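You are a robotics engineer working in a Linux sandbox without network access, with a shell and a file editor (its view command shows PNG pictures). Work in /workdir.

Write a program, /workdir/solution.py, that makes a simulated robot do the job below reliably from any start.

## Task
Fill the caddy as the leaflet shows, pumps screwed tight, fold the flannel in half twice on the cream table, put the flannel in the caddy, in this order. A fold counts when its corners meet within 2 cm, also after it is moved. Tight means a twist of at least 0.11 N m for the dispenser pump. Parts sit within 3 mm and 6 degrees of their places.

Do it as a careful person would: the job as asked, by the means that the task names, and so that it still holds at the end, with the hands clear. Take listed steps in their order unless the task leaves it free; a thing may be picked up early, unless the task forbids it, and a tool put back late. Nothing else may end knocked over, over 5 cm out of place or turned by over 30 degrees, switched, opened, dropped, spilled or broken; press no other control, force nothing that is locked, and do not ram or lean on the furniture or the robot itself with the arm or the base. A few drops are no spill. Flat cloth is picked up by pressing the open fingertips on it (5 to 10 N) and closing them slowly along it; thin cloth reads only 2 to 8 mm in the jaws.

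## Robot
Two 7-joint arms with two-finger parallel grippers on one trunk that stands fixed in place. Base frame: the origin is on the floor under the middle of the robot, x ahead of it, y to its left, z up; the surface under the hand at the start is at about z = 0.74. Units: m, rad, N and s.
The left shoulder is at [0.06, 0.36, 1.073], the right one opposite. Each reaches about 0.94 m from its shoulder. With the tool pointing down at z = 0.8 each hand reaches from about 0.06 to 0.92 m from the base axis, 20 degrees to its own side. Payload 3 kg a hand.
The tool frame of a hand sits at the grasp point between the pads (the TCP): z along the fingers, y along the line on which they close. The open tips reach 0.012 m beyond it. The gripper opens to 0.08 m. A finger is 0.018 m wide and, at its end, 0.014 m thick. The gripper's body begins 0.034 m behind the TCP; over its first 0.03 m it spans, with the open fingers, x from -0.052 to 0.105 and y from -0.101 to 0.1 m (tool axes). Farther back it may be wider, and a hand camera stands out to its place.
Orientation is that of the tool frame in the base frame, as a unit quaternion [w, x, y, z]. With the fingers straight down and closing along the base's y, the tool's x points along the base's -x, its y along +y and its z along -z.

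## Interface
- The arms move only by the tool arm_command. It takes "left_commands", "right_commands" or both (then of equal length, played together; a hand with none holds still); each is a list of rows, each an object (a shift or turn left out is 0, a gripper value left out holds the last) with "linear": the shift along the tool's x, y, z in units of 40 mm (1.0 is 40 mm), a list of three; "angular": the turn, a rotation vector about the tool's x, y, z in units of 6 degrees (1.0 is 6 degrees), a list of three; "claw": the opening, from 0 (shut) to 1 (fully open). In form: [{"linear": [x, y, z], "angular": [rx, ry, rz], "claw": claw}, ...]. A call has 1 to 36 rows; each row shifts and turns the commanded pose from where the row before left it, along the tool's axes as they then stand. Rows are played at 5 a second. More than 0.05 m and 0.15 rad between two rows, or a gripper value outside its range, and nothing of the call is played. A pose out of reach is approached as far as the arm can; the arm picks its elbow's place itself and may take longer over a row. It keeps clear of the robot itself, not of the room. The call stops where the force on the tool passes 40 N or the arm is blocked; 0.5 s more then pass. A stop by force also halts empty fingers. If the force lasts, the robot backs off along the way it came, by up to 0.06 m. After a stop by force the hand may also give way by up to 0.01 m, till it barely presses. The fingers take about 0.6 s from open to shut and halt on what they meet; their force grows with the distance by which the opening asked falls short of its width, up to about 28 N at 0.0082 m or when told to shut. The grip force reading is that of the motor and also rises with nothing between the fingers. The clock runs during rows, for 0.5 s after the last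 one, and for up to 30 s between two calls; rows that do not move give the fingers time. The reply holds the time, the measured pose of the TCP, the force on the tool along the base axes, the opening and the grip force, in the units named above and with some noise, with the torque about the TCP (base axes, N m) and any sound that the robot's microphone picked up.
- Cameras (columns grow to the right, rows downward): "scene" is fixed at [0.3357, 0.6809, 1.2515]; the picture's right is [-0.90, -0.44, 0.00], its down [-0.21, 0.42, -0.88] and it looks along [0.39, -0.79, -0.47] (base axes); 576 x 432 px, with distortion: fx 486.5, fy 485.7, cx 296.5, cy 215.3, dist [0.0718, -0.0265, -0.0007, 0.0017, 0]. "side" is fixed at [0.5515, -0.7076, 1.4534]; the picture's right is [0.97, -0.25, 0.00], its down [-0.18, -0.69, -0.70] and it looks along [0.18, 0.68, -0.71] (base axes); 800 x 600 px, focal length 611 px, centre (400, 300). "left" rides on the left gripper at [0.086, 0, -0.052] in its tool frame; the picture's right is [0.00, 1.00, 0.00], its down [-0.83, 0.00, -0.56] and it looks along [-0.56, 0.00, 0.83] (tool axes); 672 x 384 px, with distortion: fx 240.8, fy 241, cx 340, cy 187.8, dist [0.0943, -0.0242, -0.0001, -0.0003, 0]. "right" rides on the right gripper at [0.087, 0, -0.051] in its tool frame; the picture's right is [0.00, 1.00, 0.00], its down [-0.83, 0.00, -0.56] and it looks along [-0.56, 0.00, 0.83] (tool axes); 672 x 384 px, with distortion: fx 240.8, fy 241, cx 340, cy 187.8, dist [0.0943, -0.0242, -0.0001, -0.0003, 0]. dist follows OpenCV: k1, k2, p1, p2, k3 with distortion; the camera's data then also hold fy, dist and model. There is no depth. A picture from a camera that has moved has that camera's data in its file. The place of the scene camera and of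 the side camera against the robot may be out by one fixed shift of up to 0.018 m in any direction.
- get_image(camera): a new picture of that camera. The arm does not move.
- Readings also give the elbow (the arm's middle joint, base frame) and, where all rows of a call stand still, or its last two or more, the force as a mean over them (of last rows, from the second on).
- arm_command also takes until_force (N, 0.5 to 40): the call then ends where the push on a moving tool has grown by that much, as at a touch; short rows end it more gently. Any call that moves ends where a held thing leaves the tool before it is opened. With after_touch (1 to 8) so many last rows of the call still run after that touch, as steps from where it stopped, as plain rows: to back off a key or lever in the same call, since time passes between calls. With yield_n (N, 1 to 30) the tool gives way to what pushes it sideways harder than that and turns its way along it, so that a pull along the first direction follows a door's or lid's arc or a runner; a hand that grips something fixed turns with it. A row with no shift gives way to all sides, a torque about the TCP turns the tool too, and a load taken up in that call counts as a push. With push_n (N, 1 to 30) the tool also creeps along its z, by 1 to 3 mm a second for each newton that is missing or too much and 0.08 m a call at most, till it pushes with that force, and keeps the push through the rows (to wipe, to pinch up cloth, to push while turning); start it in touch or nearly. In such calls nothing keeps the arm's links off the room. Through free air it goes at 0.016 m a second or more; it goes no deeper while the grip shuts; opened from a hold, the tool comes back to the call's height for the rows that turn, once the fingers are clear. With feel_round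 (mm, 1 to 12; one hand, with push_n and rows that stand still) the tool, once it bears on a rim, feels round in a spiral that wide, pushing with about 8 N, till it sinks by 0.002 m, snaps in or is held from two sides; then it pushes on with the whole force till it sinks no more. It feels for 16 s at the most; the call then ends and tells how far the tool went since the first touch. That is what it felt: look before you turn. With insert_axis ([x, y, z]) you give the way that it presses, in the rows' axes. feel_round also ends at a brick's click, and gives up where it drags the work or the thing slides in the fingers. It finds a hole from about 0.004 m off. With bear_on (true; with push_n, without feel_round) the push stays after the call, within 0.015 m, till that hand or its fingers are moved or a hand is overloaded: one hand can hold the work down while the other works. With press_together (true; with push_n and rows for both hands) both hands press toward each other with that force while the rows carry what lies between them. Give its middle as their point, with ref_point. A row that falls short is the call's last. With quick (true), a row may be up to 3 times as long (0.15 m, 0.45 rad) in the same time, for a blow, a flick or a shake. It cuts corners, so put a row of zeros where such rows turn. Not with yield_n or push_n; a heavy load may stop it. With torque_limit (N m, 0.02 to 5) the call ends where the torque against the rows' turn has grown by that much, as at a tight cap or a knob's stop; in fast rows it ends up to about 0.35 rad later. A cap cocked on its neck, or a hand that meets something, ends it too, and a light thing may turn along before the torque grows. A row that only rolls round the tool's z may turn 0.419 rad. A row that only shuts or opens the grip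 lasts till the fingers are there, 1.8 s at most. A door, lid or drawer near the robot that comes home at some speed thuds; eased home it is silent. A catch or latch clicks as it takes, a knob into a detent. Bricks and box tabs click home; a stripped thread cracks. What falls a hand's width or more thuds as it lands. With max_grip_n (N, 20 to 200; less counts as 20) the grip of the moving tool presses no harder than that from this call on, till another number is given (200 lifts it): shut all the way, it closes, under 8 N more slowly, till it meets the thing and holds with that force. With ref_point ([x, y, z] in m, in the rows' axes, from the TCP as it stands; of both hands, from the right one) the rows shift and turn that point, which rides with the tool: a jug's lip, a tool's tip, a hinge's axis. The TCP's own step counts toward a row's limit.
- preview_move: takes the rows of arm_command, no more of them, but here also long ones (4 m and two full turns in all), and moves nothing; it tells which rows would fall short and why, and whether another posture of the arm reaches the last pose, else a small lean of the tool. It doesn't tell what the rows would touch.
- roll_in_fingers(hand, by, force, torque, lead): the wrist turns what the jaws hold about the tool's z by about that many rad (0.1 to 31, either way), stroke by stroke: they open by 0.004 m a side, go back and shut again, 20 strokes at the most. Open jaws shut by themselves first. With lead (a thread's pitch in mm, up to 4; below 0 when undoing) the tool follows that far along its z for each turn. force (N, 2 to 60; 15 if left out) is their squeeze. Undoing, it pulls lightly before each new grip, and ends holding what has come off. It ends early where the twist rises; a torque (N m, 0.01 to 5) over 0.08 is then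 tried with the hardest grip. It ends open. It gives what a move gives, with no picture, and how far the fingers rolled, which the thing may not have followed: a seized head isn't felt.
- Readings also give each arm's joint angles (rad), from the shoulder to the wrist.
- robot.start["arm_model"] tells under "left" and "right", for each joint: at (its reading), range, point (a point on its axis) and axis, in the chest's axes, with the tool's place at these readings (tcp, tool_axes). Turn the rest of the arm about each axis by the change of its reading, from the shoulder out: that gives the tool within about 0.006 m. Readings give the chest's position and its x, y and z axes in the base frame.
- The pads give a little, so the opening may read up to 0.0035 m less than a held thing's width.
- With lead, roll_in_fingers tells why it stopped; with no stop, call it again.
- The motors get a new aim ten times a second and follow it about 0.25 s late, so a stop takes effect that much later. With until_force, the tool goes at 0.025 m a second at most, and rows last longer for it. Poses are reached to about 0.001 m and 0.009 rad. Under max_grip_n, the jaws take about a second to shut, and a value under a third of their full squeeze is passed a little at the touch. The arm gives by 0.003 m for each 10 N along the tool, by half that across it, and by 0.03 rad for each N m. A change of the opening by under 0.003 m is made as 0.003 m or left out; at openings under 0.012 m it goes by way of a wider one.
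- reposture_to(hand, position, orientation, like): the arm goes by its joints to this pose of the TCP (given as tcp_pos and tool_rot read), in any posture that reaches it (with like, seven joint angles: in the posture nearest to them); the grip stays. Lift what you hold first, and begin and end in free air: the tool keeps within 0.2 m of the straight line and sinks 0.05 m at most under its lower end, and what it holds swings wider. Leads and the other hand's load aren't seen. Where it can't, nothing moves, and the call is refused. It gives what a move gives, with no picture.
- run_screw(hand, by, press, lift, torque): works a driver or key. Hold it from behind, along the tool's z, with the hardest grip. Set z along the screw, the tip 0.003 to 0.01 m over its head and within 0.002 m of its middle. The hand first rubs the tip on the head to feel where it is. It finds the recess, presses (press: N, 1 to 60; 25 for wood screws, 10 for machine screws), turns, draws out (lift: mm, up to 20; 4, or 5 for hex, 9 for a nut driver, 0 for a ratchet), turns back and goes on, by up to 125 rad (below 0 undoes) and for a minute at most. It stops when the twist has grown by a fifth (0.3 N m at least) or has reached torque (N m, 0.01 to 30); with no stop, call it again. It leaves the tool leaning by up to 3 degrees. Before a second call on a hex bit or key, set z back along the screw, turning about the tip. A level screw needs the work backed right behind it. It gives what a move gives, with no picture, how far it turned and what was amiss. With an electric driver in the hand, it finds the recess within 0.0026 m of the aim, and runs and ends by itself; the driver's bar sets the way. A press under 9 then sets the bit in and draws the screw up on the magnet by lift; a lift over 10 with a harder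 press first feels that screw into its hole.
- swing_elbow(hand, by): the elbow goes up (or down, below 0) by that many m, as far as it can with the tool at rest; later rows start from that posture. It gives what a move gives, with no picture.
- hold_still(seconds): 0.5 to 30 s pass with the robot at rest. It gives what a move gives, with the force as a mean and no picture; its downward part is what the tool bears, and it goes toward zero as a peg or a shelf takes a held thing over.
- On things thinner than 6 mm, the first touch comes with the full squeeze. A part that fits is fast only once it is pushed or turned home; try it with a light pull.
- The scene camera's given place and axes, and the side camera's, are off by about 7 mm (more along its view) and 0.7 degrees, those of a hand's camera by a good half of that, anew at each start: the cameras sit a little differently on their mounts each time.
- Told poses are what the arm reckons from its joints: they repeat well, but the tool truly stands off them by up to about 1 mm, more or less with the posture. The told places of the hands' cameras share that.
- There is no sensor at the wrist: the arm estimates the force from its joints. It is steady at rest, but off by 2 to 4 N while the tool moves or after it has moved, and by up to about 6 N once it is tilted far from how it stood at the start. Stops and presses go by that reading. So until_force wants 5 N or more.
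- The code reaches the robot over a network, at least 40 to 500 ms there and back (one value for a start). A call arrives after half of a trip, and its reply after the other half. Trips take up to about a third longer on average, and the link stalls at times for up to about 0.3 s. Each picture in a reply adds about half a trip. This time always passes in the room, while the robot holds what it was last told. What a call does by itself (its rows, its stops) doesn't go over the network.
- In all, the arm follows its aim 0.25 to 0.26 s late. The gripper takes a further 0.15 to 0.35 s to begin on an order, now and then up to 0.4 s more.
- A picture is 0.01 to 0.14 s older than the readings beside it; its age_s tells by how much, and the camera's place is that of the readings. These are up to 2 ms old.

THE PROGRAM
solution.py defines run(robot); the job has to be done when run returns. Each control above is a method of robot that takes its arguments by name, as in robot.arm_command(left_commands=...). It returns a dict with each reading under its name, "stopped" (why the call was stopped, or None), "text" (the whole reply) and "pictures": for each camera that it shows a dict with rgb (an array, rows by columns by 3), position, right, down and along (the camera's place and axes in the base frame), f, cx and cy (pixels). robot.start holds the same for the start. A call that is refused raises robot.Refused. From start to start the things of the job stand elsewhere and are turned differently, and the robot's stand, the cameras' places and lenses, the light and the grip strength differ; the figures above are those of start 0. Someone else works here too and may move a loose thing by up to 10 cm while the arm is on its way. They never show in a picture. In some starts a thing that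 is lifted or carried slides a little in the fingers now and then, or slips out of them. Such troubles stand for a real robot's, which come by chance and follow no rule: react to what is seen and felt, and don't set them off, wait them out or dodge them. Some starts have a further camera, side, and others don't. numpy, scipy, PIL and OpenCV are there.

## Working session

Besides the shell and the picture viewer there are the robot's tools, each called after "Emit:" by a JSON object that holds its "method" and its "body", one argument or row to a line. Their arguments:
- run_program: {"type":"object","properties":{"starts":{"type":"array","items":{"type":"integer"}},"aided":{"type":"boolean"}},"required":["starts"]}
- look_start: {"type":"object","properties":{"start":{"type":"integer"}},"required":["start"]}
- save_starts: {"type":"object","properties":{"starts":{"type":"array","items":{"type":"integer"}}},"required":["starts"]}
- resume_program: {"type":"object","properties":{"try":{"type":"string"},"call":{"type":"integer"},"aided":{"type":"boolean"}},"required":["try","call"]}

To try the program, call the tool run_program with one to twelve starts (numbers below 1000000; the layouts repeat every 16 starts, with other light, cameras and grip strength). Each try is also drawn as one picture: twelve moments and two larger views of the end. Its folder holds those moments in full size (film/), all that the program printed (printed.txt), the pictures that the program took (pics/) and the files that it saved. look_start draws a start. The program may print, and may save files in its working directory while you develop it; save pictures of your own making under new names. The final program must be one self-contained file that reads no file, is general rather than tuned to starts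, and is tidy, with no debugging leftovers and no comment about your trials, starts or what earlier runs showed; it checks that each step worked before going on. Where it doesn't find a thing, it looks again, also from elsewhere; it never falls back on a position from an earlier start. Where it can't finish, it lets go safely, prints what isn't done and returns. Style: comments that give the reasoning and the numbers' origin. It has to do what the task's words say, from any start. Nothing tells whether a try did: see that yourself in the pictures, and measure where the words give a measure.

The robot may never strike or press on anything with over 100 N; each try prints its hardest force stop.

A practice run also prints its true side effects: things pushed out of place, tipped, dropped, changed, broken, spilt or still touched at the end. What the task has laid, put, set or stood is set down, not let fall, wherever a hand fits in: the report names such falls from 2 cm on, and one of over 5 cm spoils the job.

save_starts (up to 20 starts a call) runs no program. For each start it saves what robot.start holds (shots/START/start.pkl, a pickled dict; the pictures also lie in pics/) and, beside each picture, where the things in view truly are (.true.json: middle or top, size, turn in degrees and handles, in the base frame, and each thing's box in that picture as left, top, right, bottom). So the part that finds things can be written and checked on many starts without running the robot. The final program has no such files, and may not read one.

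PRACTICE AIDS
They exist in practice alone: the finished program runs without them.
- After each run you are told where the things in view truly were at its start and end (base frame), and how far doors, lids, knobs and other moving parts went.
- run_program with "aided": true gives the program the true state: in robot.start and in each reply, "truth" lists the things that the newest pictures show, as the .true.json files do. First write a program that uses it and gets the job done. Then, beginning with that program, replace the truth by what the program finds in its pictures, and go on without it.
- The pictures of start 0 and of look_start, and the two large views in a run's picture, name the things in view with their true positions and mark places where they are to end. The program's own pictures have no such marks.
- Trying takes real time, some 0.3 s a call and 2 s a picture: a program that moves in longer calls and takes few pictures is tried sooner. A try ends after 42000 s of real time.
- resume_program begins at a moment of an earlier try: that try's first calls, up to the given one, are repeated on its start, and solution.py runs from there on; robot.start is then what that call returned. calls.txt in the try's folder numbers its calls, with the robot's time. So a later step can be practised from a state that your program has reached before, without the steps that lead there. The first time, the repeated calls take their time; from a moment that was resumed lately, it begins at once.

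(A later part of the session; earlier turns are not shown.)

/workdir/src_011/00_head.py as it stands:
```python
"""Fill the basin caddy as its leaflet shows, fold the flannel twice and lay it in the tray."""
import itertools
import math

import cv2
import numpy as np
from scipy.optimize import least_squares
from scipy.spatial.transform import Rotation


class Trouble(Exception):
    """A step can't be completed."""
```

```bash
cd /workdir && ls && wc -l src/* dev/*.py && cat src/00_head.py src/10_geometry.py src/20_things.py
```

```text
dev
pics
py
runs
shots
solution.py
src
src_011
start0
v
    16 src/00_head.py
   106 src/10_geometry.py
   145 src/20_things.py
   143 src/30_pictures.py
   168 src/40_fitting.py
    97 src/45_outline.py
   174 src/50_motion.py
   109 src/60_scene.py
   128 src/65_planning.py
   253 src/70_filling.py
    25 dev/cal.py
    19 dev/cam.py
    13 dev/e1.py
   161 dev/e10.py
    16 dev/e2.py
    22 dev/e3.py
    39 dev/e4.py
    99 dev/e5.py
   132 dev/e6.py
   124 dev/e7.py
   147 dev/e8.py
   159 dev/e9.py
    33 dev/fake.py
   123 dev/lib0.py
    17 dev/mont.py
    29 dev/off.py
    48 dev/r1.py
    65 dev/sim.py
    41 dev/spy.py
    11 dev/tab.py
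    22 dev/tops.py
  2684 total
"""Fill the basin caddy as its leaflet shows, fold the flannel twice and lay it in the tray."""
import collections
import functools
import itertools
import math

import cv2
import numpy as np
from scipy.optimize import least_squares
from scipy.spatial.transform import Rotation


class Trouble(Exception):
    """A step can't be completed."""


# ---------------------------------------------------------------------------------------------
# Geometry. Lengths are in m; headings, yaws and leans are in degrees.
# ---------------------------------------------------------------------------------------------
TABLE = 0.74
UP = np.array([0.0, 0.0, 1.0])


def unit(v):
    return np.asarray(v, float) / np.linalg.norm(v)


def heading(v):
    return math.degrees(math.atan2(v[1], v[0]))


def towards(angle):
    return np.array([math.cos(math.radians(angle)), math.sin(math.radians(angle))])


def wrap(angle, period=360.0):
    return (angle + period / 2) % period - period / 2


def at(xy, z):
    return np.array([xy[0], xy[1], z])


def dist(a, b):
    return float(np.linalg.norm(np.subtract(a, b)))


def rotation(vector):
    return Rotation.from_rotvec(vector).as_matrix()


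def rotvec(matrix):
    return Rotation.from_matrix(matrix).as_rotvec()


def yawed(angle):
    (c, s) = towards(angle)
    return np.array([[c, -s, 0.0], [s, c, 0.0], [0.0, 0.0, 1.0]])


def tipped(lean, toward):
    """The turn that swings a thing's lower end by `lean` toward the heading `toward`."""
    return rotation(at(towards(toward - 90), 0.0) * math.radians(lean))


def tool(yaw=0.0, lean=0.0, toward=None):
    """Fingers down, the hand's camera looking along `yaw`; then the fingers lean `toward`."""
    return tipped(lean, yaw if toward is None else toward) @ yawed(yaw) @ np.diag([-1.0, 1.0, -1.0])


def box_corners(low, high):
    return np.array(list(itertools.product(*zip(low, high))), float)


class Pose:
    """A place and an orientation."""

    def __init__(self, p, R):
        self.p, self.R = np.array(p, float), np.array(R, float)

    @classmethod
    def standing(cls, x, y, yaw, z=TABLE):
        return cls([x, y, z], yawed(yaw))

    def __matmul__(self, other):
        return Pose(self.points(other.p), self.R @ other.R)

    def points(self, local):
        return np.asarray(local, float) @ self.R.T + self.p

    def local(self, points):
        return (np.asarray(points, float) - self.p) @ self.R

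    def inverse(self):
        return Pose(-self.p @ self.R, self.R.T)

    def shifted(self, by):
        return Pose(self.p + by, self.R)

    def raised_to(self, z):
        return Pose(at(self.p, z), self.R)

    def nudged(self, step):
        """Shifted by step[:3] and turned by step[3:] (rad), both along its own axes."""
        return self @ Pose(step[:3], rotation(step[3:]))

    def between(self, other, share):
        return Pose(self.p + (other.p - self.p) * share,
                    self.R @ rotation(rotvec(self.R.T @ other.R) * share))

    def angle_to(self, other):
        return math.degrees(np.linalg.norm(rotvec(self.R.T @ other.R)))

    @property
    def xy(self):
        return self.p[:2]

    @property
    def yaw(self):
        return heading(self.R[:, 0])


# ---------------------------------------------------------------------------------------------
# The things, as measured. Each has its origin in the middle of its underside, z up.
# ---------------------------------------------------------------------------------------------
# Mixes of red, green and blue in which a thing is darker than what lies round it. Wood has 0.55 as
# much blue as red in light and in shade, so NOT_WOOD is zero all over it; NOT_PURPLE is zero on
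# all that is grey or wooden, shadows included.
RED, GREY, ANY_CHANGE = np.array([1.0, 0.0, 0.0]), np.ones(3) / 3, np.zeros(3)
NOT_WOOD, NOT_PURPLE = np.array([-0.55, 0.0, 1.0]), np.array([-0.8, 2.0, -1.2])


def rectangle(length, width, x=0.0, y=0.0):
    return np.array([[1, -1], [1, 1], [-1, 1], [-1, -1]]) * [length / 2, width / 2] + [x, y]


def circle(diameter):
    """Twenty corners; 1.008 sets the sides as far inside the circle as the corners are outside."""
    return np.array([towards(a) for a in range(0, 360, 18)]) * diameter / 2 * 1.008


def shell(low, high, pitch=0.011):
    """Points all over the surface of a box."""
    steps = [np.linspace(a, b, 1 + math.ceil((b - a) / pitch)) for a, b in zip(low, high)]
    grid = np.stack(np.meshgrid(*steps), -1).reshape(-1, 3)
    return grid[((grid == low) | (grid == high)).any(1)]


class Prism:
    """An upright convex piece. Its edges are looked for in the colour mix `dark_in`, if any."""

    def __init__(self, polygon, bottom, top, dark_in=None, rounding=0.0):
        self.dark_in, self.rounding = dark_in, rounding
        self.corners = np.array([at(p, z) for z in (bottom, top) for p in polygon])
        self.low, self.high = self.corners.min(0), self.corners.max(0)
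        sides = [at(unit([d[1], -d[0]]), 0.0) for d in np.roll(polygon, -1, axis=0) - polygon]
        self.normals = np.array(sides + [UP, -UP])
        self.offsets = (self.corners @ self.normals.T).max(0)
        self.edges = []
        for k, side in enumerate(sides):
            after = (k + 1) % len(sides)
            inward = -rounding * (side + sides[k - 1]), -rounding * (side + sides[after])
            low = [at(polygon[i], bottom + rounding) + d for i, d in zip((k, after), inward)]
            high = [at(polygon[i], top - rounding) + d for i, d in zip((k, after), inward)]
            self.edges += [(*low, side, -UP), (*high, side, UP), (low[0], high[0], side, sides[k - 1])]

    def contour(self, eye):
        """Its edges that stand against the background as seen from `eye`: (from, to, outward, mix)."""
        found = []
        for a, b, one, other in self.edges if self.dark_in is not None else ():
            sight = eye - (a + b) / 2
            if (one @ sight > 0) != (other @ sight > 0):
                out = unit(np.cross(b - a, sight))
                out *= np.sign(out @ (one + other))
                found.append((a + out * self.rounding, b + out * self.rounding, out, self.dark_in))
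        return found

    def gap(self, points):
        """How near these points come to it, at the least."""
        return (points @ self.normals.T - self.offsets).max(1).min()

    def hides(self, points, eye, margin):
        """Which of the sight lines from these points to `eye` pass within `margin` of it."""
        slopes = (eye - points) @ self.normals.T + 1e-12
        shares = (self.offsets + margin - points @ self.normals.T) / slopes
        return np.where(slopes < 0, shares, 0.0).max(1) < np.where(slopes > 0, shares, 1.0).min(1)


class Body:
    """A shape: `prisms` as seen (the first has its colour), `openings` in its top, `solids` as felt.

    It is the same again after a turn by `symmetry` about its z, and is gripped at one of the
    heights `grips` on that axis.
    """

    def __init__(self, name, colour, prisms, symmetry=360.0, grips=(), openings=(), solids=None):
        self.name, self.colour, self.symmetry, self.grips = name, colour, symmetry, grips
        self.prisms, self.openings, self.solids = prisms, openings, solids or prisms
        self.corners = np.vstack([prism.corners for prism in prisms])
        self.size = prisms[0].high - prisms[0].low
        self.middle = prisms[0].corners.mean(0)
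        self.skin = np.vstack([shell(prism.low, prism.high) for prism in prisms])
        coloured = [prism for prism in prisms if prism.dark_in is prisms[0].dark_in]
        self.coloured = np.vstack([prism.corners for prism in coloured])
        shares = np.array(list(itertools.product(np.linspace(0.2, 0.8, 4), repeat=3)))
        self.core = np.vstack([prism.low + (prism.high - prism.low) * shares for prism in coloured])

    def rims(self):
        """The edges of the openings: going outward from the top face, it gets darker."""
        for polygon in self.openings:
            for a, b in zip(polygon, np.roll(polygon, -1, axis=0)):
                yield (at(a, self.size[2]), at(b, self.size[2]),
                       at(unit([a[1] - b[1], b[0] - a[0]]), 0.0), -GREY)


# The caddy's x runs from the pockets to the tray; -y is its front, with the hand wash's pocket.
POCKET_X, POCKET_Y, TRAY_X = -0.0966, 0.0677, 0.031
FLOOR, RIM = 0.006, 0.030
WALLS = [rectangle(0.26, 0.006, 0.0, -0.095), rectangle(0.26, 0.006, 0.0, 0.095),
         rectangle(0.006, 0.196, 0.127), rectangle(0.009, 0.196, -0.1255), rectangle(0.0104, 0.196, -0.0672),
         rectangle(0.0485, 0.0304, POCKET_X, -0.0283), rectangle(0.0485, 0.0304, POCKET_X, 0.0283)]
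CADDY = Body('caddy', 'wood', [Prism(rectangle(0.26, 0.196), 0.0, RIM, NOT_WOOD)],
             openings=[rectangle(0.186, 0.184, TRAY_X), rectangle(0.0485, 0.0262, POCKET_X),
                       rectangle(0.0485, 0.0485, POCKET_X, POCKET_Y),
                       rectangle(0.0485, 0.0485, POCKET_X, -POCKET_Y)],
             solids=[Prism(rectangle(0.26, 0.196), 0.0, FLOOR)] + [Prism(wall, 0.0, RIM) for wall in WALLS])
SOAP = Body('soap', 'purple', [Prism(rectangle(0.046, 0.024), 0.0, 0.062, NOT_PURPLE, 0.004)], 180.0,
            (0.046, 0.053, 0.016))
NECK_TOP = 0.098
BOTTLE_SHAPE = [Prism(rectangle(0.046, 0.046), 0.0, 0.084, RED, 0.002), Prism(circle(0.024), 0.084, NECK_TOP)]
LOTION = Body('hand lotion', 'blue', BOTTLE_SHAPE, 90.0, (0.072,))
WASH = Body('hand wash', 'green', BOTTLE_SHAPE, 90.0, (0.072,))
HOLDER = Body('pump holder', 'wood', [Prism(rectangle(0.11, 0.06), 0.0, 0.075, NOT_WOOD)], 180.0)
HOLDER_HOLES = (-0.03, 0.03)
# A pump's origin is the underside of its collar; the spout points along -y. Its prisms are the
# head, the spout, the stem, the chrome collar and the dip tube.
COLLAR = 0.032
PUMP = Body('pump', 'black', [
    Prism(circle(0.020), 0.031, 0.043, GREY, 0.0005),
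    Prism(rectangle(0.0065, 0.03, 0.0, -0.015), 0.033, 0.0405, GREY, 0.002),
    Prism(circle(0.008), 0.019, 0.031, GREY), Prism(circle(COLLAR), 0.0, 0.019, ANY_CHANGE),
    Prism(circle(0.006), -0.062, 0.0, ANY_CHANGE)], grips=(0.014,))


class Thing:
    """A body and where it is; its pose is None while that isn't known."""

    def __init__(self, body, pose=None):
        self.body, self.pose = body, pose

    @property
    def middle(self):
        return self.pose.points(self.body.middle)

    @property
    def upright(self):
        return self.pose.R[2, 2] > 0.98

    def gap(self, points):
        local = self.pose.local(points)
        return min(solid.gap(local) for solid in self.body.solids)

    def hides(self, points, eye, margin=0.0015):
        local, eye = self.pose.local(points), self.pose.local(eye)
        return np.any([solid.hides(local, eye, margin) for solid in self.body.solids], axis=0)
```

```bash
cd /workdir && cat src/30_pictures.py src/40_fitting.py
```

```text
# ---------------------------------------------------------------------------------------------
# Pictures
# ---------------------------------------------------------------------------------------------
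# Colours are judged against the cream table in the same picture, which takes out exposure and
# colour cast: (log red/green, log blue/green) gives a hue (from, to) and a least strength.
HUES = {'wood': (-85, -25, 0.18), 'pink': (-12, 70, 0.11), 'purple': (36, 88, 0.16),
        'blue': (94, 150, 0.15), 'green': (165, 245, 0.09)}
# Where things may be: the table top inside its wooden rim (x from, x to, y from, y to).
TOP = (0.578, 1.25, -0.648, 0.608)


def blobs(mask, least):
    """The connected parts of a mask with at least so many pixels, largest first."""
    _, labels, stats, _ = cv2.connectedComponentsWithStats(mask.astype(np.uint8), connectivity=4)
    order = 1 + np.argsort(-stats[1:, cv2.CC_STAT_AREA])
    return [labels == k for k in order if stats[k, cv2.CC_STAT_AREA] >= least]


def grown(mask, pixels):
    size = 2 * abs(pixels) + 1
    disc = cv2.getStructuringElement(cv2.MORPH_ELLIPSE, (size, size))
    return (cv2.dilate if pixels > 0 else cv2.erode)(mask.astype(np.uint8), disc) > 0


def pick(image, uv):
    return image[np.round(uv[:, 1]).astype(int), np.round(uv[:, 0]).astype(int)]


def sample(image, uv):
    uv = np.clip(uv, -10.0, 2000.0).astype(np.float32)
    flat = uv.reshape(-1, 1, 2) if uv.ndim == 2 else uv
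    values = cv2.remap(image, flat[..., 0], flat[..., 1], cv2.INTER_LINEAR)
    return values.reshape(uv.shape[:-1] + image.shape[2:])


class Shot:
    """A hand camera's picture. `mount` is that camera's offset from its told place (see nudged)."""

    def __init__(self, picture, hand, opening, mount, cream=None):
        self.rgb = np.asarray(picture['rgb'])[..., :3].astype(np.float32)
        self.size = self.rgb.shape[:2]
        axes = np.array([picture['right'], picture['down'], picture['along']], float).T
        self.told = Pose(picture['position'], Rotation.from_matrix(axes).as_matrix())
        self.focal = np.array([picture['f'], picture.get('fy', picture['f'])], float)
        self.centre = np.array([picture['cx'], picture['cy']], float)
        self.dist = np.array(picture.get('dist', np.zeros(5)), float)
        self.hand, self.opening = hand, opening
        self.remount(mount)
        self.fingers = self.finger_mask()
        self.judge_colours(cream)

    def remount(self, mount):
        self.camera = self.told.nudged(np.asarray(mount, float))

    def project(self, points, camera=None):
        c = (camera or self.camera).local(points)
        # Points far outside the view are kept outside: the lens's polynomial would fold them back.
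        depth = np.maximum(c[..., 2], 0.4 * np.hypot(c[..., 0], c[..., 1]) + 1e-6)
        x, y = c[..., 0] / depth, c[..., 1] / depth
        k1, k2, p1, p2, k3 = self.dist
        r2 = np.minimum(x * x + y * y, 3.0)
        g = 1 + r2 * (k1 + r2 * (k2 + r2 * k3))
        return np.stack([x * g + 2 * p1 * x * y + p2 * (r2 + 2 * x * x),
                         y * g + p1 * (r2 + 2 * y * y) + 2 * p2 * x * y], -1) * self.focal + self.centre

    def on_level(self, uv, z):
        """Where the sight lines through these pixels meet the height z."""
        matrix = np.array([[self.focal[0], 0, self.centre[0]], [0, self.focal[1], self.centre[1]], [0, 0, 1]])
        flat = cv2.undistortPoints(np.asarray(uv, float).reshape(-1, 1, 2), matrix, self.dist)[:, 0]
        rays = np.c_[flat, np.ones(len(flat))] @ self.camera.R.T
        along = (z - self.camera.p[2]) / np.minimum(rays[:, 2], -1e-3)
        return (self.camera.p + rays * along[:, None]).reshape(np.shape(uv)[:-1] + (3,))

    def inside(self, uv, margin=2):
        return ((uv >= margin) & (uv < np.array(self.size[::-1]) - 1 - margin)).all(-1)

    def outline(self, points):
        """The mask of the convex body with these corners."""
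        points = np.asarray(points, float)
        if len(points) <= 8:
            # Midpoints too, since the lens bends long edges.
            points = ((points[:, None] + points[None]) / 2).reshape(-1, 3)
        mask = np.zeros(self.size, np.uint8)
        hull = cv2.convexHull(np.round(self.project(points) * 16).astype(np.int32))
        cv2.fillConvexPoly(mask, hull, 1, shift=4)
        return mask > 0

    def finger_mask(self):
        """Pads and the links behind them, which splay outward."""
        mask = np.zeros(self.size, bool)
        for side in (-1, 1):
            y = self.opening / 2
            pad = box_corners([-0.009, y + 0.001, -0.012], [0.009, y + 0.015, 0.012])
            link = np.vstack([box_corners([-0.009, y + 0.005, -0.012], [0.009, y + 0.016, 0.008]),
                              box_corners([-0.012, y + 0.006, -0.045], [0.014, y + 0.03, -0.03])])
            for part in (pad, link):
                mask |= self.outline(self.hand.points(part * [1, side, 1]))
        return grown(mask, 3)

    def judge_colours(self, earlier):
        xs, ys = np.meshgrid(np.arange(0.59, 1.0, 0.006), np.arange(TOP[2], TOP[3], 0.006))
        uv = self.project(np.stack([xs, ys, 0 * xs + TABLE], -1).reshape(-1, 3))
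        uv = uv[self.inside(uv)].astype(int)
        uv = uv[~self.fingers[uv[:, 1], uv[:, 0]]]
        seen = self.rgb[uv[:, 1], uv[:, 0]] if len(uv) > 50 else self.rgb.reshape(-1, 3)
        if earlier is not None:
            # A camera keeps its colour cast, so an earlier picture tells which tints can be table.
            like = np.ptp(np.log((seen + 4) / (earlier + 4)), axis=1) < 0.11
            seen = seen[like] if like.sum() > 30 else seen
        # In this mix the table is lighter than bottles, wood and even the sheen of the flannel.
        mix = seen @ [-0.5, 1.0, 0.0]
        low, high = np.percentile(mix, [75, 97])
        self.cream = cream = np.median(seen[(mix >= low) & (mix <= high)], axis=0)
        self.tone = self.rgb / cream
        logs = np.log((cv2.GaussianBlur(self.rgb, (0, 0), 0.8) + 4) / (cream + 4))
        red, blue = logs[..., 0] - logs[..., 1], logs[..., 2] - logs[..., 1]
        self.light, self.strength = logs[..., 1], np.hypot(red, blue)
        self.hue = np.degrees(np.arctan2(blue, red))

    @functools.lru_cache(maxsize=64)
    def mask(self, colour):
        if colour == 'black':
            found = (self.light < -1.25) & (self.strength < 0.28)
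        elif colour == 'cream':
            found = (self.light > -0.3) & (self.strength < 0.08)
        else:
            start, end, least = HUES[colour]
            found = ((self.hue - start) % 360 < end - start) & (self.strength > least)
        return found & ~self.fingers

    def table_mask(self, margin=0.0):
        """The pixels that look at the table top, or at most `margin` past its edge."""
        rows, columns = np.mgrid[0:self.size[0]:4, 0:self.size[1]:4]
        ground = self.on_level(np.stack([columns + 1.5, rows + 1.5], -1), TABLE)
        within = ((ground[..., :2] + margin > TOP[::2]) & (ground[..., :2] - margin < TOP[1::2])).all(-1)
        return cv2.resize(within.astype(np.uint8), self.size[::-1], interpolation=cv2.INTER_NEAREST) > 0

    def from_above(self, image, low, high, z, cell):
        """The picture redrawn as a map of the level z: rows run along x, columns along y."""
        xs, ys = np.meshgrid(np.arange(low[0], high[0], cell), np.arange(low[1], high[1], cell), indexing='ij')
        return sample(image.astype(np.float32), self.project(np.stack([xs, ys, 0 * xs + z], -1)))


# ---------------------------------------------------------------------------------------------
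# Fitting the things' shapes to pictures
# ---------------------------------------------------------------------------------------------
ON_TABLE = (0, 1, 5)      # the ways a thing can move on the table: along x and y, about z
IN_JAWS = (0, 1, 2, 4)    # between the pads: a shift, and a turn about the line of closing
ANY_WAY = tuple(range(6))


def in_sight(shot, points, others):
    """Which of these points show in the picture, past the fingers and the other things."""
    uv = shot.project(points)
    seen = shot.inside(uv, 4)
    seen[seen] = ~pick(shot.fingers, uv[seen])
    for other in others:
        seen &= ~other.hides(points, shot.camera.p)
    return seen


def edge_points(shot, body, pose, others):
    """Points along the body's visible edges, about 5 px apart: place, normal in the picture, mix."""
    eye = pose.local(shot.camera.p)
    places, runs, outs, mixes, owners = [], [], [], [], []
    for owner, edges in enumerate([prism.contour(eye) for prism in body.prisms] + [body.rims()]):
        for a, b, out, mix in edges:
            count = int(np.clip(dist(*shot.project(pose.points([a, b]))) / 5, 1, 25))
            places += [a + (b - a) * (k + 1) / (count + 1) for k in range(count)]
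            for column, value in zip((runs, outs, mixes, owners), (unit(b - a), out, mix, owner)):
                column += [value] * count
    places, runs, outs, mixes, owners = map(np.array, (places, runs, outs, mixes, owners))
    uv = shot.project(pose.points(places))
    along, outward = (shot.project(pose.points(places + way * 1e-4)) - uv for way in (runs, outs))
    normals = along[:, ::-1] * [1, -1] / (np.linalg.norm(along, axis=1, keepdims=True) + 1e-12)
    normals *= np.sign((outward * normals).sum(1))[:, None]
    keep = in_sight(shot, pose.points(places), others)
    # An edge in front of another of the body's own prisms has no contrast, so the whole sight
    # line is tested, from 0.2 m behind the point on.
    behind = places + (places - eye) * 0.2 / np.linalg.norm(places - eye, axis=1, keepdims=True)
    for owner, prism in enumerate(body.prisms if len(body.prisms) > 1 else ()):
        keep &= (owners == owner) | ~prism.hides(behind, eye, 0.0005)
    return places[keep], normals[keep], mixes[keep]


def edge_offsets(shot, uv, normals, mixes, reach):
    """How far along its normal each point's mix rises most steeply (px), and whether it does."""
    steps = np.arange(-reach - 1.5, reach + 1.6, 0.5)
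    line = uv[:, None] + normals[:, None] * steps[None, :, None]
    beside = normals[:, None, ::-1] * [1, -1]
    values = sum(sample(shot.tone, line + beside * k) for k in (-2, -1, 0, 1, 2)) / 5
    slopes, steps = (values[:, 4:] - values[:, :-4]) / 2, steps[2:-2]
    slope = np.where(mixes.any(1)[:, None], (slopes * mixes[:, None]).sum(-1), np.abs(slopes).mean(-1))
    # Of two like edges the nearer is the likelier.
    best = 1 + np.argmax((slope * np.exp(-0.5 * (steps / reach) ** 2))[:, 1:-1], axis=1)
    before, peak, after = (slope[np.arange(len(uv)), best + k] for k in (-1, 0, 1))
    bend = np.minimum(before - 2 * peak + after, -1e-6)
    return steps[best] + 0.5 * np.clip((before - after) / (2 * bend), -1, 1), peak > 0.015


def align(body, pose, shots, others=(), frame=None, ways=ON_TABLE, mount=None, reaches=(9, 5, 3, 2.5)):
    """Move the body, in the given ways of `frame`, till its edges lie on those in the pictures.

    With `mount` (an array, changed in place) the camera's offset is found along with it.
    Returns the pose and the share of its visible edge points that lie within 1.3 px of an edge.
    """
    share = 0.0
    for reach in reaches:
        pivot = frame or Pose(pose.points(body.middle), np.eye(3))
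        marks, expected = [], 0
        for shot in shots:
            local, normals, mixes = edge_points(shot, body, pose, others)
            if len(local):
                uv = shot.project(pose.points(local))
                offsets, sure = edge_offsets(shot, uv, normals, mixes, reach)
                marks.append((shot, local[sure], normals[sure], (uv + normals * offsets[:, None])[sure]))
                expected += len(local)
        if sum(len(mark[1]) for mark in marks) < 10:
            return pose, 0.0

        def moved(x):
            step = np.zeros(6)
            step[list(ways)] = x[:len(ways)]
            return pivot.nudged(step) @ pivot.inverse() @ pose

        def misses(x):
            placed = moved(x)
            found = [((shot.project(placed.points(local), None if mount is None else shot.told.nudged(x[-6:]))
                       - target) * normals).sum(1) for shot, local, normals, target in marks]
            # Weak springs keep what the pictures leave open where it is: 1 px for 20 mm or 0.2 rad,
            # and for the mount's stated error of about 5 mm and 0.01 rad.
            springs = [x[:len(ways)] / np.where(np.array(ways) < 3, 0.02, 0.2)]
            if mount is not None:
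                springs.append(x[-6:] / np.repeat([0.005, 0.01], 3))
            return np.concatenate(found + springs)

        start = np.zeros(len(ways)) if mount is None else np.r_[np.zeros(len(ways)), mount]
        result = least_squares(misses, start, loss='cauchy', f_scale=reach / 4, x_scale=1e-3, max_nfev=30)
        pose = moved(result.x)
        if mount is not None:
            mount[:] = result.x[-6:]
            for shot in shots:
                shot.remount(mount)
        share = float((np.abs(result.fun[:-len(start)]) < 1.3).sum() / expected)
    return pose, share


def spot_caddy(shot, others):
    """The caddy is the one wooden rectangle of its size; its pockets tell the ends apart."""
    cell, low, high = 0.004, (TOP[0] - 0.05, TOP[2] - 0.05), (1.12, 0.35)
    wood = shot.from_above(shot.mask('wood') * 1.0 - shot.mask('cream'), low, high, TABLE + RIM, cell)
    grid = np.stack(np.meshgrid(*[np.arange(-48, 49) * cell] * 2, indexing='ij'), -1)
    best = (-np.inf,)
    for yaw in range(-180, 0, 3):
        beyond = (np.abs(grid @ yawed(yaw)[:2, :2]) - CADDY.size[:2] / 2).max(-1)
        score = cv2.filter2D(wood, -1, (beyond < 0) - 1.5 * ((beyond > 0) & (beyond < 0.02)),
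                             borderType=cv2.BORDER_CONSTANT)
        best = max(best, (float(score.max()), yaw, *np.unravel_index(score.argmax(), score.shape)))
    x, y = np.add(low, np.multiply(best[2:], cell))
    return max((align(CADDY, Pose.standing(x, y, best[1] + turn), [shot], others) for turn in (0, 180)),
               key=lambda fit: fit[1])


def resting(body, attitude, xy, level):
    """The body in that attitude, its middle over xy and its lowest corner on the level."""
    lowest = (body.corners @ attitude.T)[:, 2].min()
    return Pose(at(xy - (attitude @ body.middle)[:2], level - lowest), attitude)


def hull_of(points):
    return cv2.convexHull(np.asarray(points, np.float32))


def overlap(one, other):
    """The area that two convex outlines share, as a share of what they cover together."""
    common = cv2.intersectConvexConvex(one, other)[0]
    return common / max(cv2.contourArea(one) + cv2.contourArea(other) - common, 1.0)


def centre_of(outline):
    moments = cv2.moments(outline)
    return np.array([moments['m10'], moments['m01']]) / max(moments['m00'], 1e-6)


def guesses(shot, body, blob, attitudes, level):
    """For each attitude, the pose whose outline covers a blob of the body's colour best."""
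    seen = hull_of(np.argwhere(blob)[:, ::-1])
    found = []
    for attitude in attitudes:
        height = resting(body, attitude, np.zeros(2), level).points(body.middle)[2]
        aim = shot.on_level(centre_of(seen), height)[:2]
        options = []
        for yaw in np.arange(0.0, body.symmetry if attitude[2, 2] > 0.9 else 360.0, 10.0):
            pose = resting(body, yawed(yaw) @ attitude, aim, level)
            drawn = centre_of(hull_of(shot.project(pose.points(body.coloured))))
            pose = pose.shifted(at(aim - shot.on_level(drawn, height)[:2], 0.0))
            options.append((overlap(seen, hull_of(shot.project(pose.points(body.coloured)))), pose))
        found.append(max(options, key=lambda option: option[0]))
    return [pose for cover, pose in found if cover > 0.35]


def agreement(body, pose, shots, others):
    """How much of the body shows its colour, less what shows bare table: -1 to 1, 0 if out of sight."""
    core, right, total = pose.points(body.core), 0, 0
    for shot in shots:
        uv = shot.project(core[in_sight(shot, core, others)])
        right += int(pick(shot.mask(body.colour), uv).sum()) - int(pick(shot.mask('cream'), uv).sum())
        total += len(uv)
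    return right / max(total, len(core) / 2)
```

```bash
cd /workdir && cat src/45_outline.py src/50_motion.py
```

```text
# ---------------------------------------------------------------------------------------------
# The flannel's outline
# ---------------------------------------------------------------------------------------------
SIDE, LAYER = 0.277, 0.006      # the flannel's side and thickness, as measured
PITCH = 0.002                   # the spacing of an outline's points


class Outline:
    """The flannel's border on the table: points running anticlockwise, and which were really seen."""

    def __init__(self, shot, height=LAYER):
        found = blobs(grown(grown(shot.mask('pink'), 1), -1) & shot.table_mask(0.08), 400)
        if not found:
            raise Trouble('the flannel is not in view')
        uv = max(cv2.findContours(found[0].astype(np.uint8), cv2.RETR_EXTERNAL, cv2.CHAIN_APPROX_NONE)[0], key=len)[:, 0]
        seen = shot.inside(uv) & ~grown(shot.fingers, 3)[uv[:, 1], uv[:, 0]]
        uv = sum(np.roll(uv, k, axis=0) for k in range(-2, 3)) / 5
        low, high = (shot.on_level(uv, z)[:, :2] for z in (TABLE, TABLE + height))
        if cv2.contourArea(low.astype(np.float32), oriented=True) < 0:
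            low, high, seen = low[::-1], high[::-1], seen[::-1]
        # Of a side that faces the camera the foot is seen against the table, else the upper edge.
        along = np.roll(low, -4, axis=0) - np.roll(low, 4, axis=0)
        facing = (along[:, ::-1] * [1, -1] * (shot.camera.xy - low)).sum(1) > 0
        points = np.where(facing[:, None], low, high)
        way = np.r_[0, np.cumsum(np.linalg.norm(np.diff(points, axis=0), axis=1))]
        picks = np.searchsorted(way, np.arange(0, way[-1], PITCH))
        self.points, self.seen = points[picks], seen[picks]
        moments = cv2.moments(self.points.astype(np.float32) * 1000)
        self.area = moments['m00'] / 1e6
        self.middle = np.array([moments['m10'], moments['m01']]) / max(moments['m00'], 1e-6) / 1000

    def stretch(self, start, first, last):
        """The points from `first` to `last` m along the border from the point with index `start`."""
        return self.points[(start + np.arange(round(first / PITCH), round(last / PITCH) + 1)) % len(self.points)]

    def farthest(self, angle):
        """The index of the point that lies farthest toward this heading."""
        return int(np.argmax(np.where(self.seen, self.points @ towards(angle), -np.inf)))

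    def tips(self):
        """The border's points (index, angle, heading inward) where it bends by 55 degrees or more."""
        arms = [np.roll(self.points, k, axis=0) - self.points for k in (-15, 15)]
        ahead, behind = (np.degrees(np.arctan2(arm[:, 1], arm[:, 0])) for arm in arms)
        angles = np.where(self.seen, (behind - ahead) % 360, 360.0)
        sharpest = angles == np.min([np.roll(angles, k) for k in range(-15, 16)], axis=0)
        found = np.flatnonzero(sharpest & (angles > 35) & (angles < 125))
        return [(k, angles[k], ahead[k] + angles[k] / 2) for k in found]

    def corner(self, angle, reach=0.05):
        """The corner toward this heading, where the lines of its two hems cross, and how far the
        border is from being such a square corner (m)."""
        start = self.farthest(angle)
        lines, fault = [], 0.0
        for run in (self.stretch(start, -reach, -0.008), self.stretch(start, 0.008, reach)):
            normal = np.linalg.svd(run - run.mean(0))[2][1]
            lines.append((normal, normal @ run.mean(0)))
            fault = max(fault, np.abs((run - run.mean(0)) @ normal).max())
        skew = abs(lines[0][0] @ lines[1][0])
        if skew > 0.6:
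            return self.points[start], reach
        crossing = np.linalg.solve(*map(np.array, zip(*lines)))
        fault = max(fault, dist(crossing, self.points[start]) - 0.002, skew * reach / 2)
        return (crossing if fault < 0.006 else self.points[start]), fault

    def bow(self, first, last):
        """How far the border between two of its points strays from the straight line."""
        run = self.stretch(first, 0.0, (last - first) % len(self.points) * PITCH)
        return float(np.abs((run - run[0]) @ towards(heading(run[-1] - run[0]) + 90)).max())

    def spans(self, angle):
        """The least and the greatest place of the border along a heading."""
        along = self.points[self.seen] @ towards(angle)
        return along.min(), along.max()


def folded_length(shot, toward_crease, inward):
    """From a hand that holds a flap: the lower corner on its side, and how far the crease is from it.

    The lower hem's foot is seen on the table. The fold's cross-section stands in the upright plane
    through that line, so sight lines are cut with the plane, whatever height the crease has.
    """
    outline = Outline(shot, 0.0)
    u, v = towards(toward_crease), towards(inward)
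    points = outline.points[outline.seen]
    corner = points[np.argmin(points @ (u + 3 * v))]
    along, across = (points - corner) @ u, (points - corner) @ v
    foot = (along > 0.02) & (along < 0.1) & (np.abs(across) < 0.025)
    if foot.sum() < 20:
        raise Trouble('the lower hem is not in view')
    slope, offset = np.polyfit(along[foot], across[foot], 1)
    u, v = unit(u + slope * v), unit(v - slope * u)
    eye = shot.camera.xy
    share = ((corner - eye) @ v + offset) / np.maximum((points - eye) @ v, 1e-3)
    cut = eye + (points - eye) * share[:, None]
    rise = (shot.camera.p[2] - TABLE) * (1 - share)
    near, far = (cut @ u)[np.abs(rise) < 0.008].min(), (cut @ u)[np.abs(rise - 0.015) < 0.02].max()
    return u * near + v * (corner @ v + offset), far - near
# ---------------------------------------------------------------------------------------------
# Moving the arms
# ---------------------------------------------------------------------------------------------
WIDE = 0.08                          # the gripper's full opening
TIP = 0.012                          # how far the fingertips reach beyond the TCP
ROW_SHIFT, ROW_TURN = 0.048, 8.0     # just under a row's limits of 0.05 m and 0.15 rad
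EYE, EYE_AXIS = np.array([0.086, 0.0, -0.052]), unit([-0.56, 0.0, 0.83])
EYE_TILT = 34.0                      # the angle between the camera's axis and the fingers
# The hand above the fingers: its slim body, the box on its back and the camera on its stalk.
HAND_BODY = np.vstack([shell([-0.032, -0.103, -0.09], [0.032, 0.103, -0.034]),
                       shell([-0.052, -0.045, -0.11], [-0.032, 0.045, -0.05]),
                       shell([0.04, -0.02, -0.09], [0.106, 0.02, -0.034])])
CRUISE = TABLE + 0.15                # over all that stands on the table: a fitted pump is 0.135 high


@functools.lru_cache(maxsize=32)
def gripper(opening):
    """Points all over the hand, in the tool's frame. Above the pads the fingers splay outward."""
    y = opening / 2
    finger = np.vstack([shell([-0.009, y, -0.012], [0.009, y + 0.015, TIP]),
                        shell([-0.012, y + 0.005, -0.034], [0.012, y + 0.026, -0.012])])
    return np.vstack([finger, finger * [1, -1, 1], HAND_BODY])


def viewpoint(target, yaw, tilt, distance, roll=0.0):
    """The hand's pose that has its camera look at the target along `yaw`, `tilt` off the vertical."""
    R = tool(yaw, tilt - EYE_TILT)
    sight = R @ EYE_AXIS
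    R = rotation(sight * math.radians(roll)) @ R
    return Pose(target - distance * sight - R @ EYE, R)


class Hand:
    """One arm with its gripper and camera, as last read."""

    def __init__(self, arms, name):
        self.arms, self.name = arms, name
        start = arms.robot.start
        self.shoulder = np.add(start['chest position'], start['arm_model'][name]['point'][1])
        self.mount, self.cream = np.zeros(6), None
        self.read(start)

    def read(self, reply):
        w, x, y, z = reply[self.name + '_tool_rot']
        self.pose = Pose(reply[self.name + '_tcp_pos'], Rotation.from_quat([x, y, z, w]).as_matrix())
        self.aim = self.pose
        self.width = reply[self.name + '_grip_width']
        self.force = np.array(reply[self.name + '_contact_force'])

    def outward(self, p):
        return heading(np.subtract(p[:2], self.shoulder[:2]))

    def stretch(self, pose):
        """From shoulder to wrist. By arm_model the wrist is 0.207 behind the TCP and 0.088 aside."""
        z = pose.R[:, 2]
        arm = pose.p - 0.207 * z - self.shoulder
        return math.hypot(arm @ z, np.linalg.norm(arm - (arm @ z) * z) - 0.088)

    def twist(self, pose):
        """The hand's yaw against the arm, which is what the last joint has to give."""
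        z = pose.R[:, 2]
        upright = rotation(np.cross(z, -UP) / np.sinc(math.acos(np.clip(-z[2], -1, 1)) / math.pi)) @ pose.R
        return wrap(heading(-upright[:, 0]) - self.outward(pose.p))

    def reaches(self, pose):
        # The elbow's stop leaves 0.70 m to the wrist. The last joint gives 119 degrees toward the
        # arm's own side and 209 the other way.
        inward = self.twist(pose) * -np.sign(self.shoulder[1])
        return self.stretch(pose) < 0.697 and -108 < inward < 150

    def leaning(self, p, yaw, toward=None, least=0.0):
        """The pose at p with the least lean that is within the arm's reach."""
        toward = self.outward(p) if toward is None else toward
        for lean in np.arange(least, 60.0, 2.0):
            pose = Pose(p, tool(yaw, lean, toward))
            if self.stretch(pose) < 0.695:
                break
        return pose

    def move(self, *poses, **options):
        return self.arms.move({self: poses}, **options)

    def route(self, start, end):
        """The poses that lead from one to the other; a wide turn must go the way the wrist can."""
        twists = self.twist(start), self.twist(end)
        middle = (start.p + end.p) / 2
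        turn = [self.leaning(middle, self.outward(middle) + np.mean(twists))]
        return turn * int(np.ptp(twists) > 140) + [end]

    def overhead(self, pose):
        """The pose raised till the whole hand is at cruising height, as near as the arm reaches."""
        pose = pose.shifted(UP * max(0.0, CRUISE - pose.points(gripper(WIDE))[:, 2].min()))
        while self.stretch(pose) > 0.695:
            pose = pose.shifted(at(towards(self.outward(pose.p)) * -0.003, 0.0))
        return pose

    def travel(self, pose, opening=WIDE):
        """Go up, across and down to a pose with the empty hand; the fingers move only once it is up."""
        up, over = self.overhead(self.pose), self.overhead(pose)
        if dist(up.p, self.pose.p) > 0.002:
            self.arms.insist(self.move(up))
        self.arms.insist(self.move(*self.route(up, over), pose, opening=opening, settle=1))

    def grip(self, opening):
        self.arms.grip([self], opening)

    def look(self):
        picture = self.arms.robot.get_image(camera=self.name)['pictures'][self.name]
        shot = Shot(picture, self.pose, self.width, self.mount, self.cream)
        self.cream = shot.cream if self.cream is None else self.cream
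        return shot


class Arms:
    """Turns poses into rows of arm_command and keeps the readings."""

    def __init__(self, robot):
        self.robot, self.stopped = robot, None
        self.left, self.right = self.hands = Hand(self, 'left'), Hand(self, 'right')

    def call(self, control, **arguments):
        reply = getattr(self.robot, control)(**arguments)
        self.stopped = reply.get('stopped')
        for hand in self.hands:
            hand.read(reply)
        return reply

    def play(self, paths, openings, pressing=False, **options):
        """Play one pose and one opening (or None) a row for each hand. Tells whether they arrived.

        Rows count from the commanded pose. In free air that is the measured one; a hand that
        is `pressing` stands off it by what the arm gives, so its aim is remembered.
        """
        for first in range(0, len(openings), 36):
            commands = {}
            for hand, path in paths.items():
                rows, before = [], hand.aim
                for pose, opening in zip(path[first:first + 36], openings[first:first + 36]):
                    row = {'linear': (before.local(pose.p) / 0.04).tolist(),
                           'angular': (rotvec(before.R.T @ pose.R) / math.radians(6)).tolist()}
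                    rows.append(row if opening is None else {**row, 'claw': float(np.clip(opening / WIDE, 0, 1))})
                    before = pose
                commands[hand.name + '_commands'] = rows
            ends = {hand: path[:first + 36][-1] for hand, path in paths.items()}
            self.call('arm_command', **commands, **options)
            if self.stopped or any(dist(hand.pose.p, end.p) > 0.009 or hand.pose.angle_to(end) > 5
                                   for hand, end in ends.items()):
                return False
            for hand, end in ends.items():
                hand.aim = end if pressing else hand.pose
        return True

    def move(self, routes, speed=0.24, turn=ROW_TURN, opening=None, settle=0, **options):
        """Go straight from pose to pose, all hands in step."""
        paths = {hand: [hand.aim] for hand in routes}
        for stage in zip(*routes.values()):
            legs = [(hand, path[-1], pose) for (hand, path), pose in zip(paths.items(), stage)]
            count = math.ceil(max(max(dist(a.p, b.p) / min(speed / 5, ROW_SHIFT), a.angle_to(b) / turn, 1e-6)
                                  for _, a, b in legs))
            for hand, a, b in legs:
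                paths[hand] += [a.between(b, k / count) for k in range(1, count + 1)]
        paths = {hand: path[1:] + path[-1:] * settle for hand, path in paths.items()}
        return self.play(paths, [opening] * len(next(iter(paths.values()))), **options)

    def insist(self, arrived):
        if not arrived:
            raise Trouble(self.stopped or 'an arm fell short of its aim')

    def grip(self, hands, opening):
        aims = [hand.aim for hand in hands]
        self.play({hand: [hand.aim] for hand in hands}, [opening])
        if not self.stopped:
            for hand, aim in zip(hands, aims):
                hand.aim = aim
```

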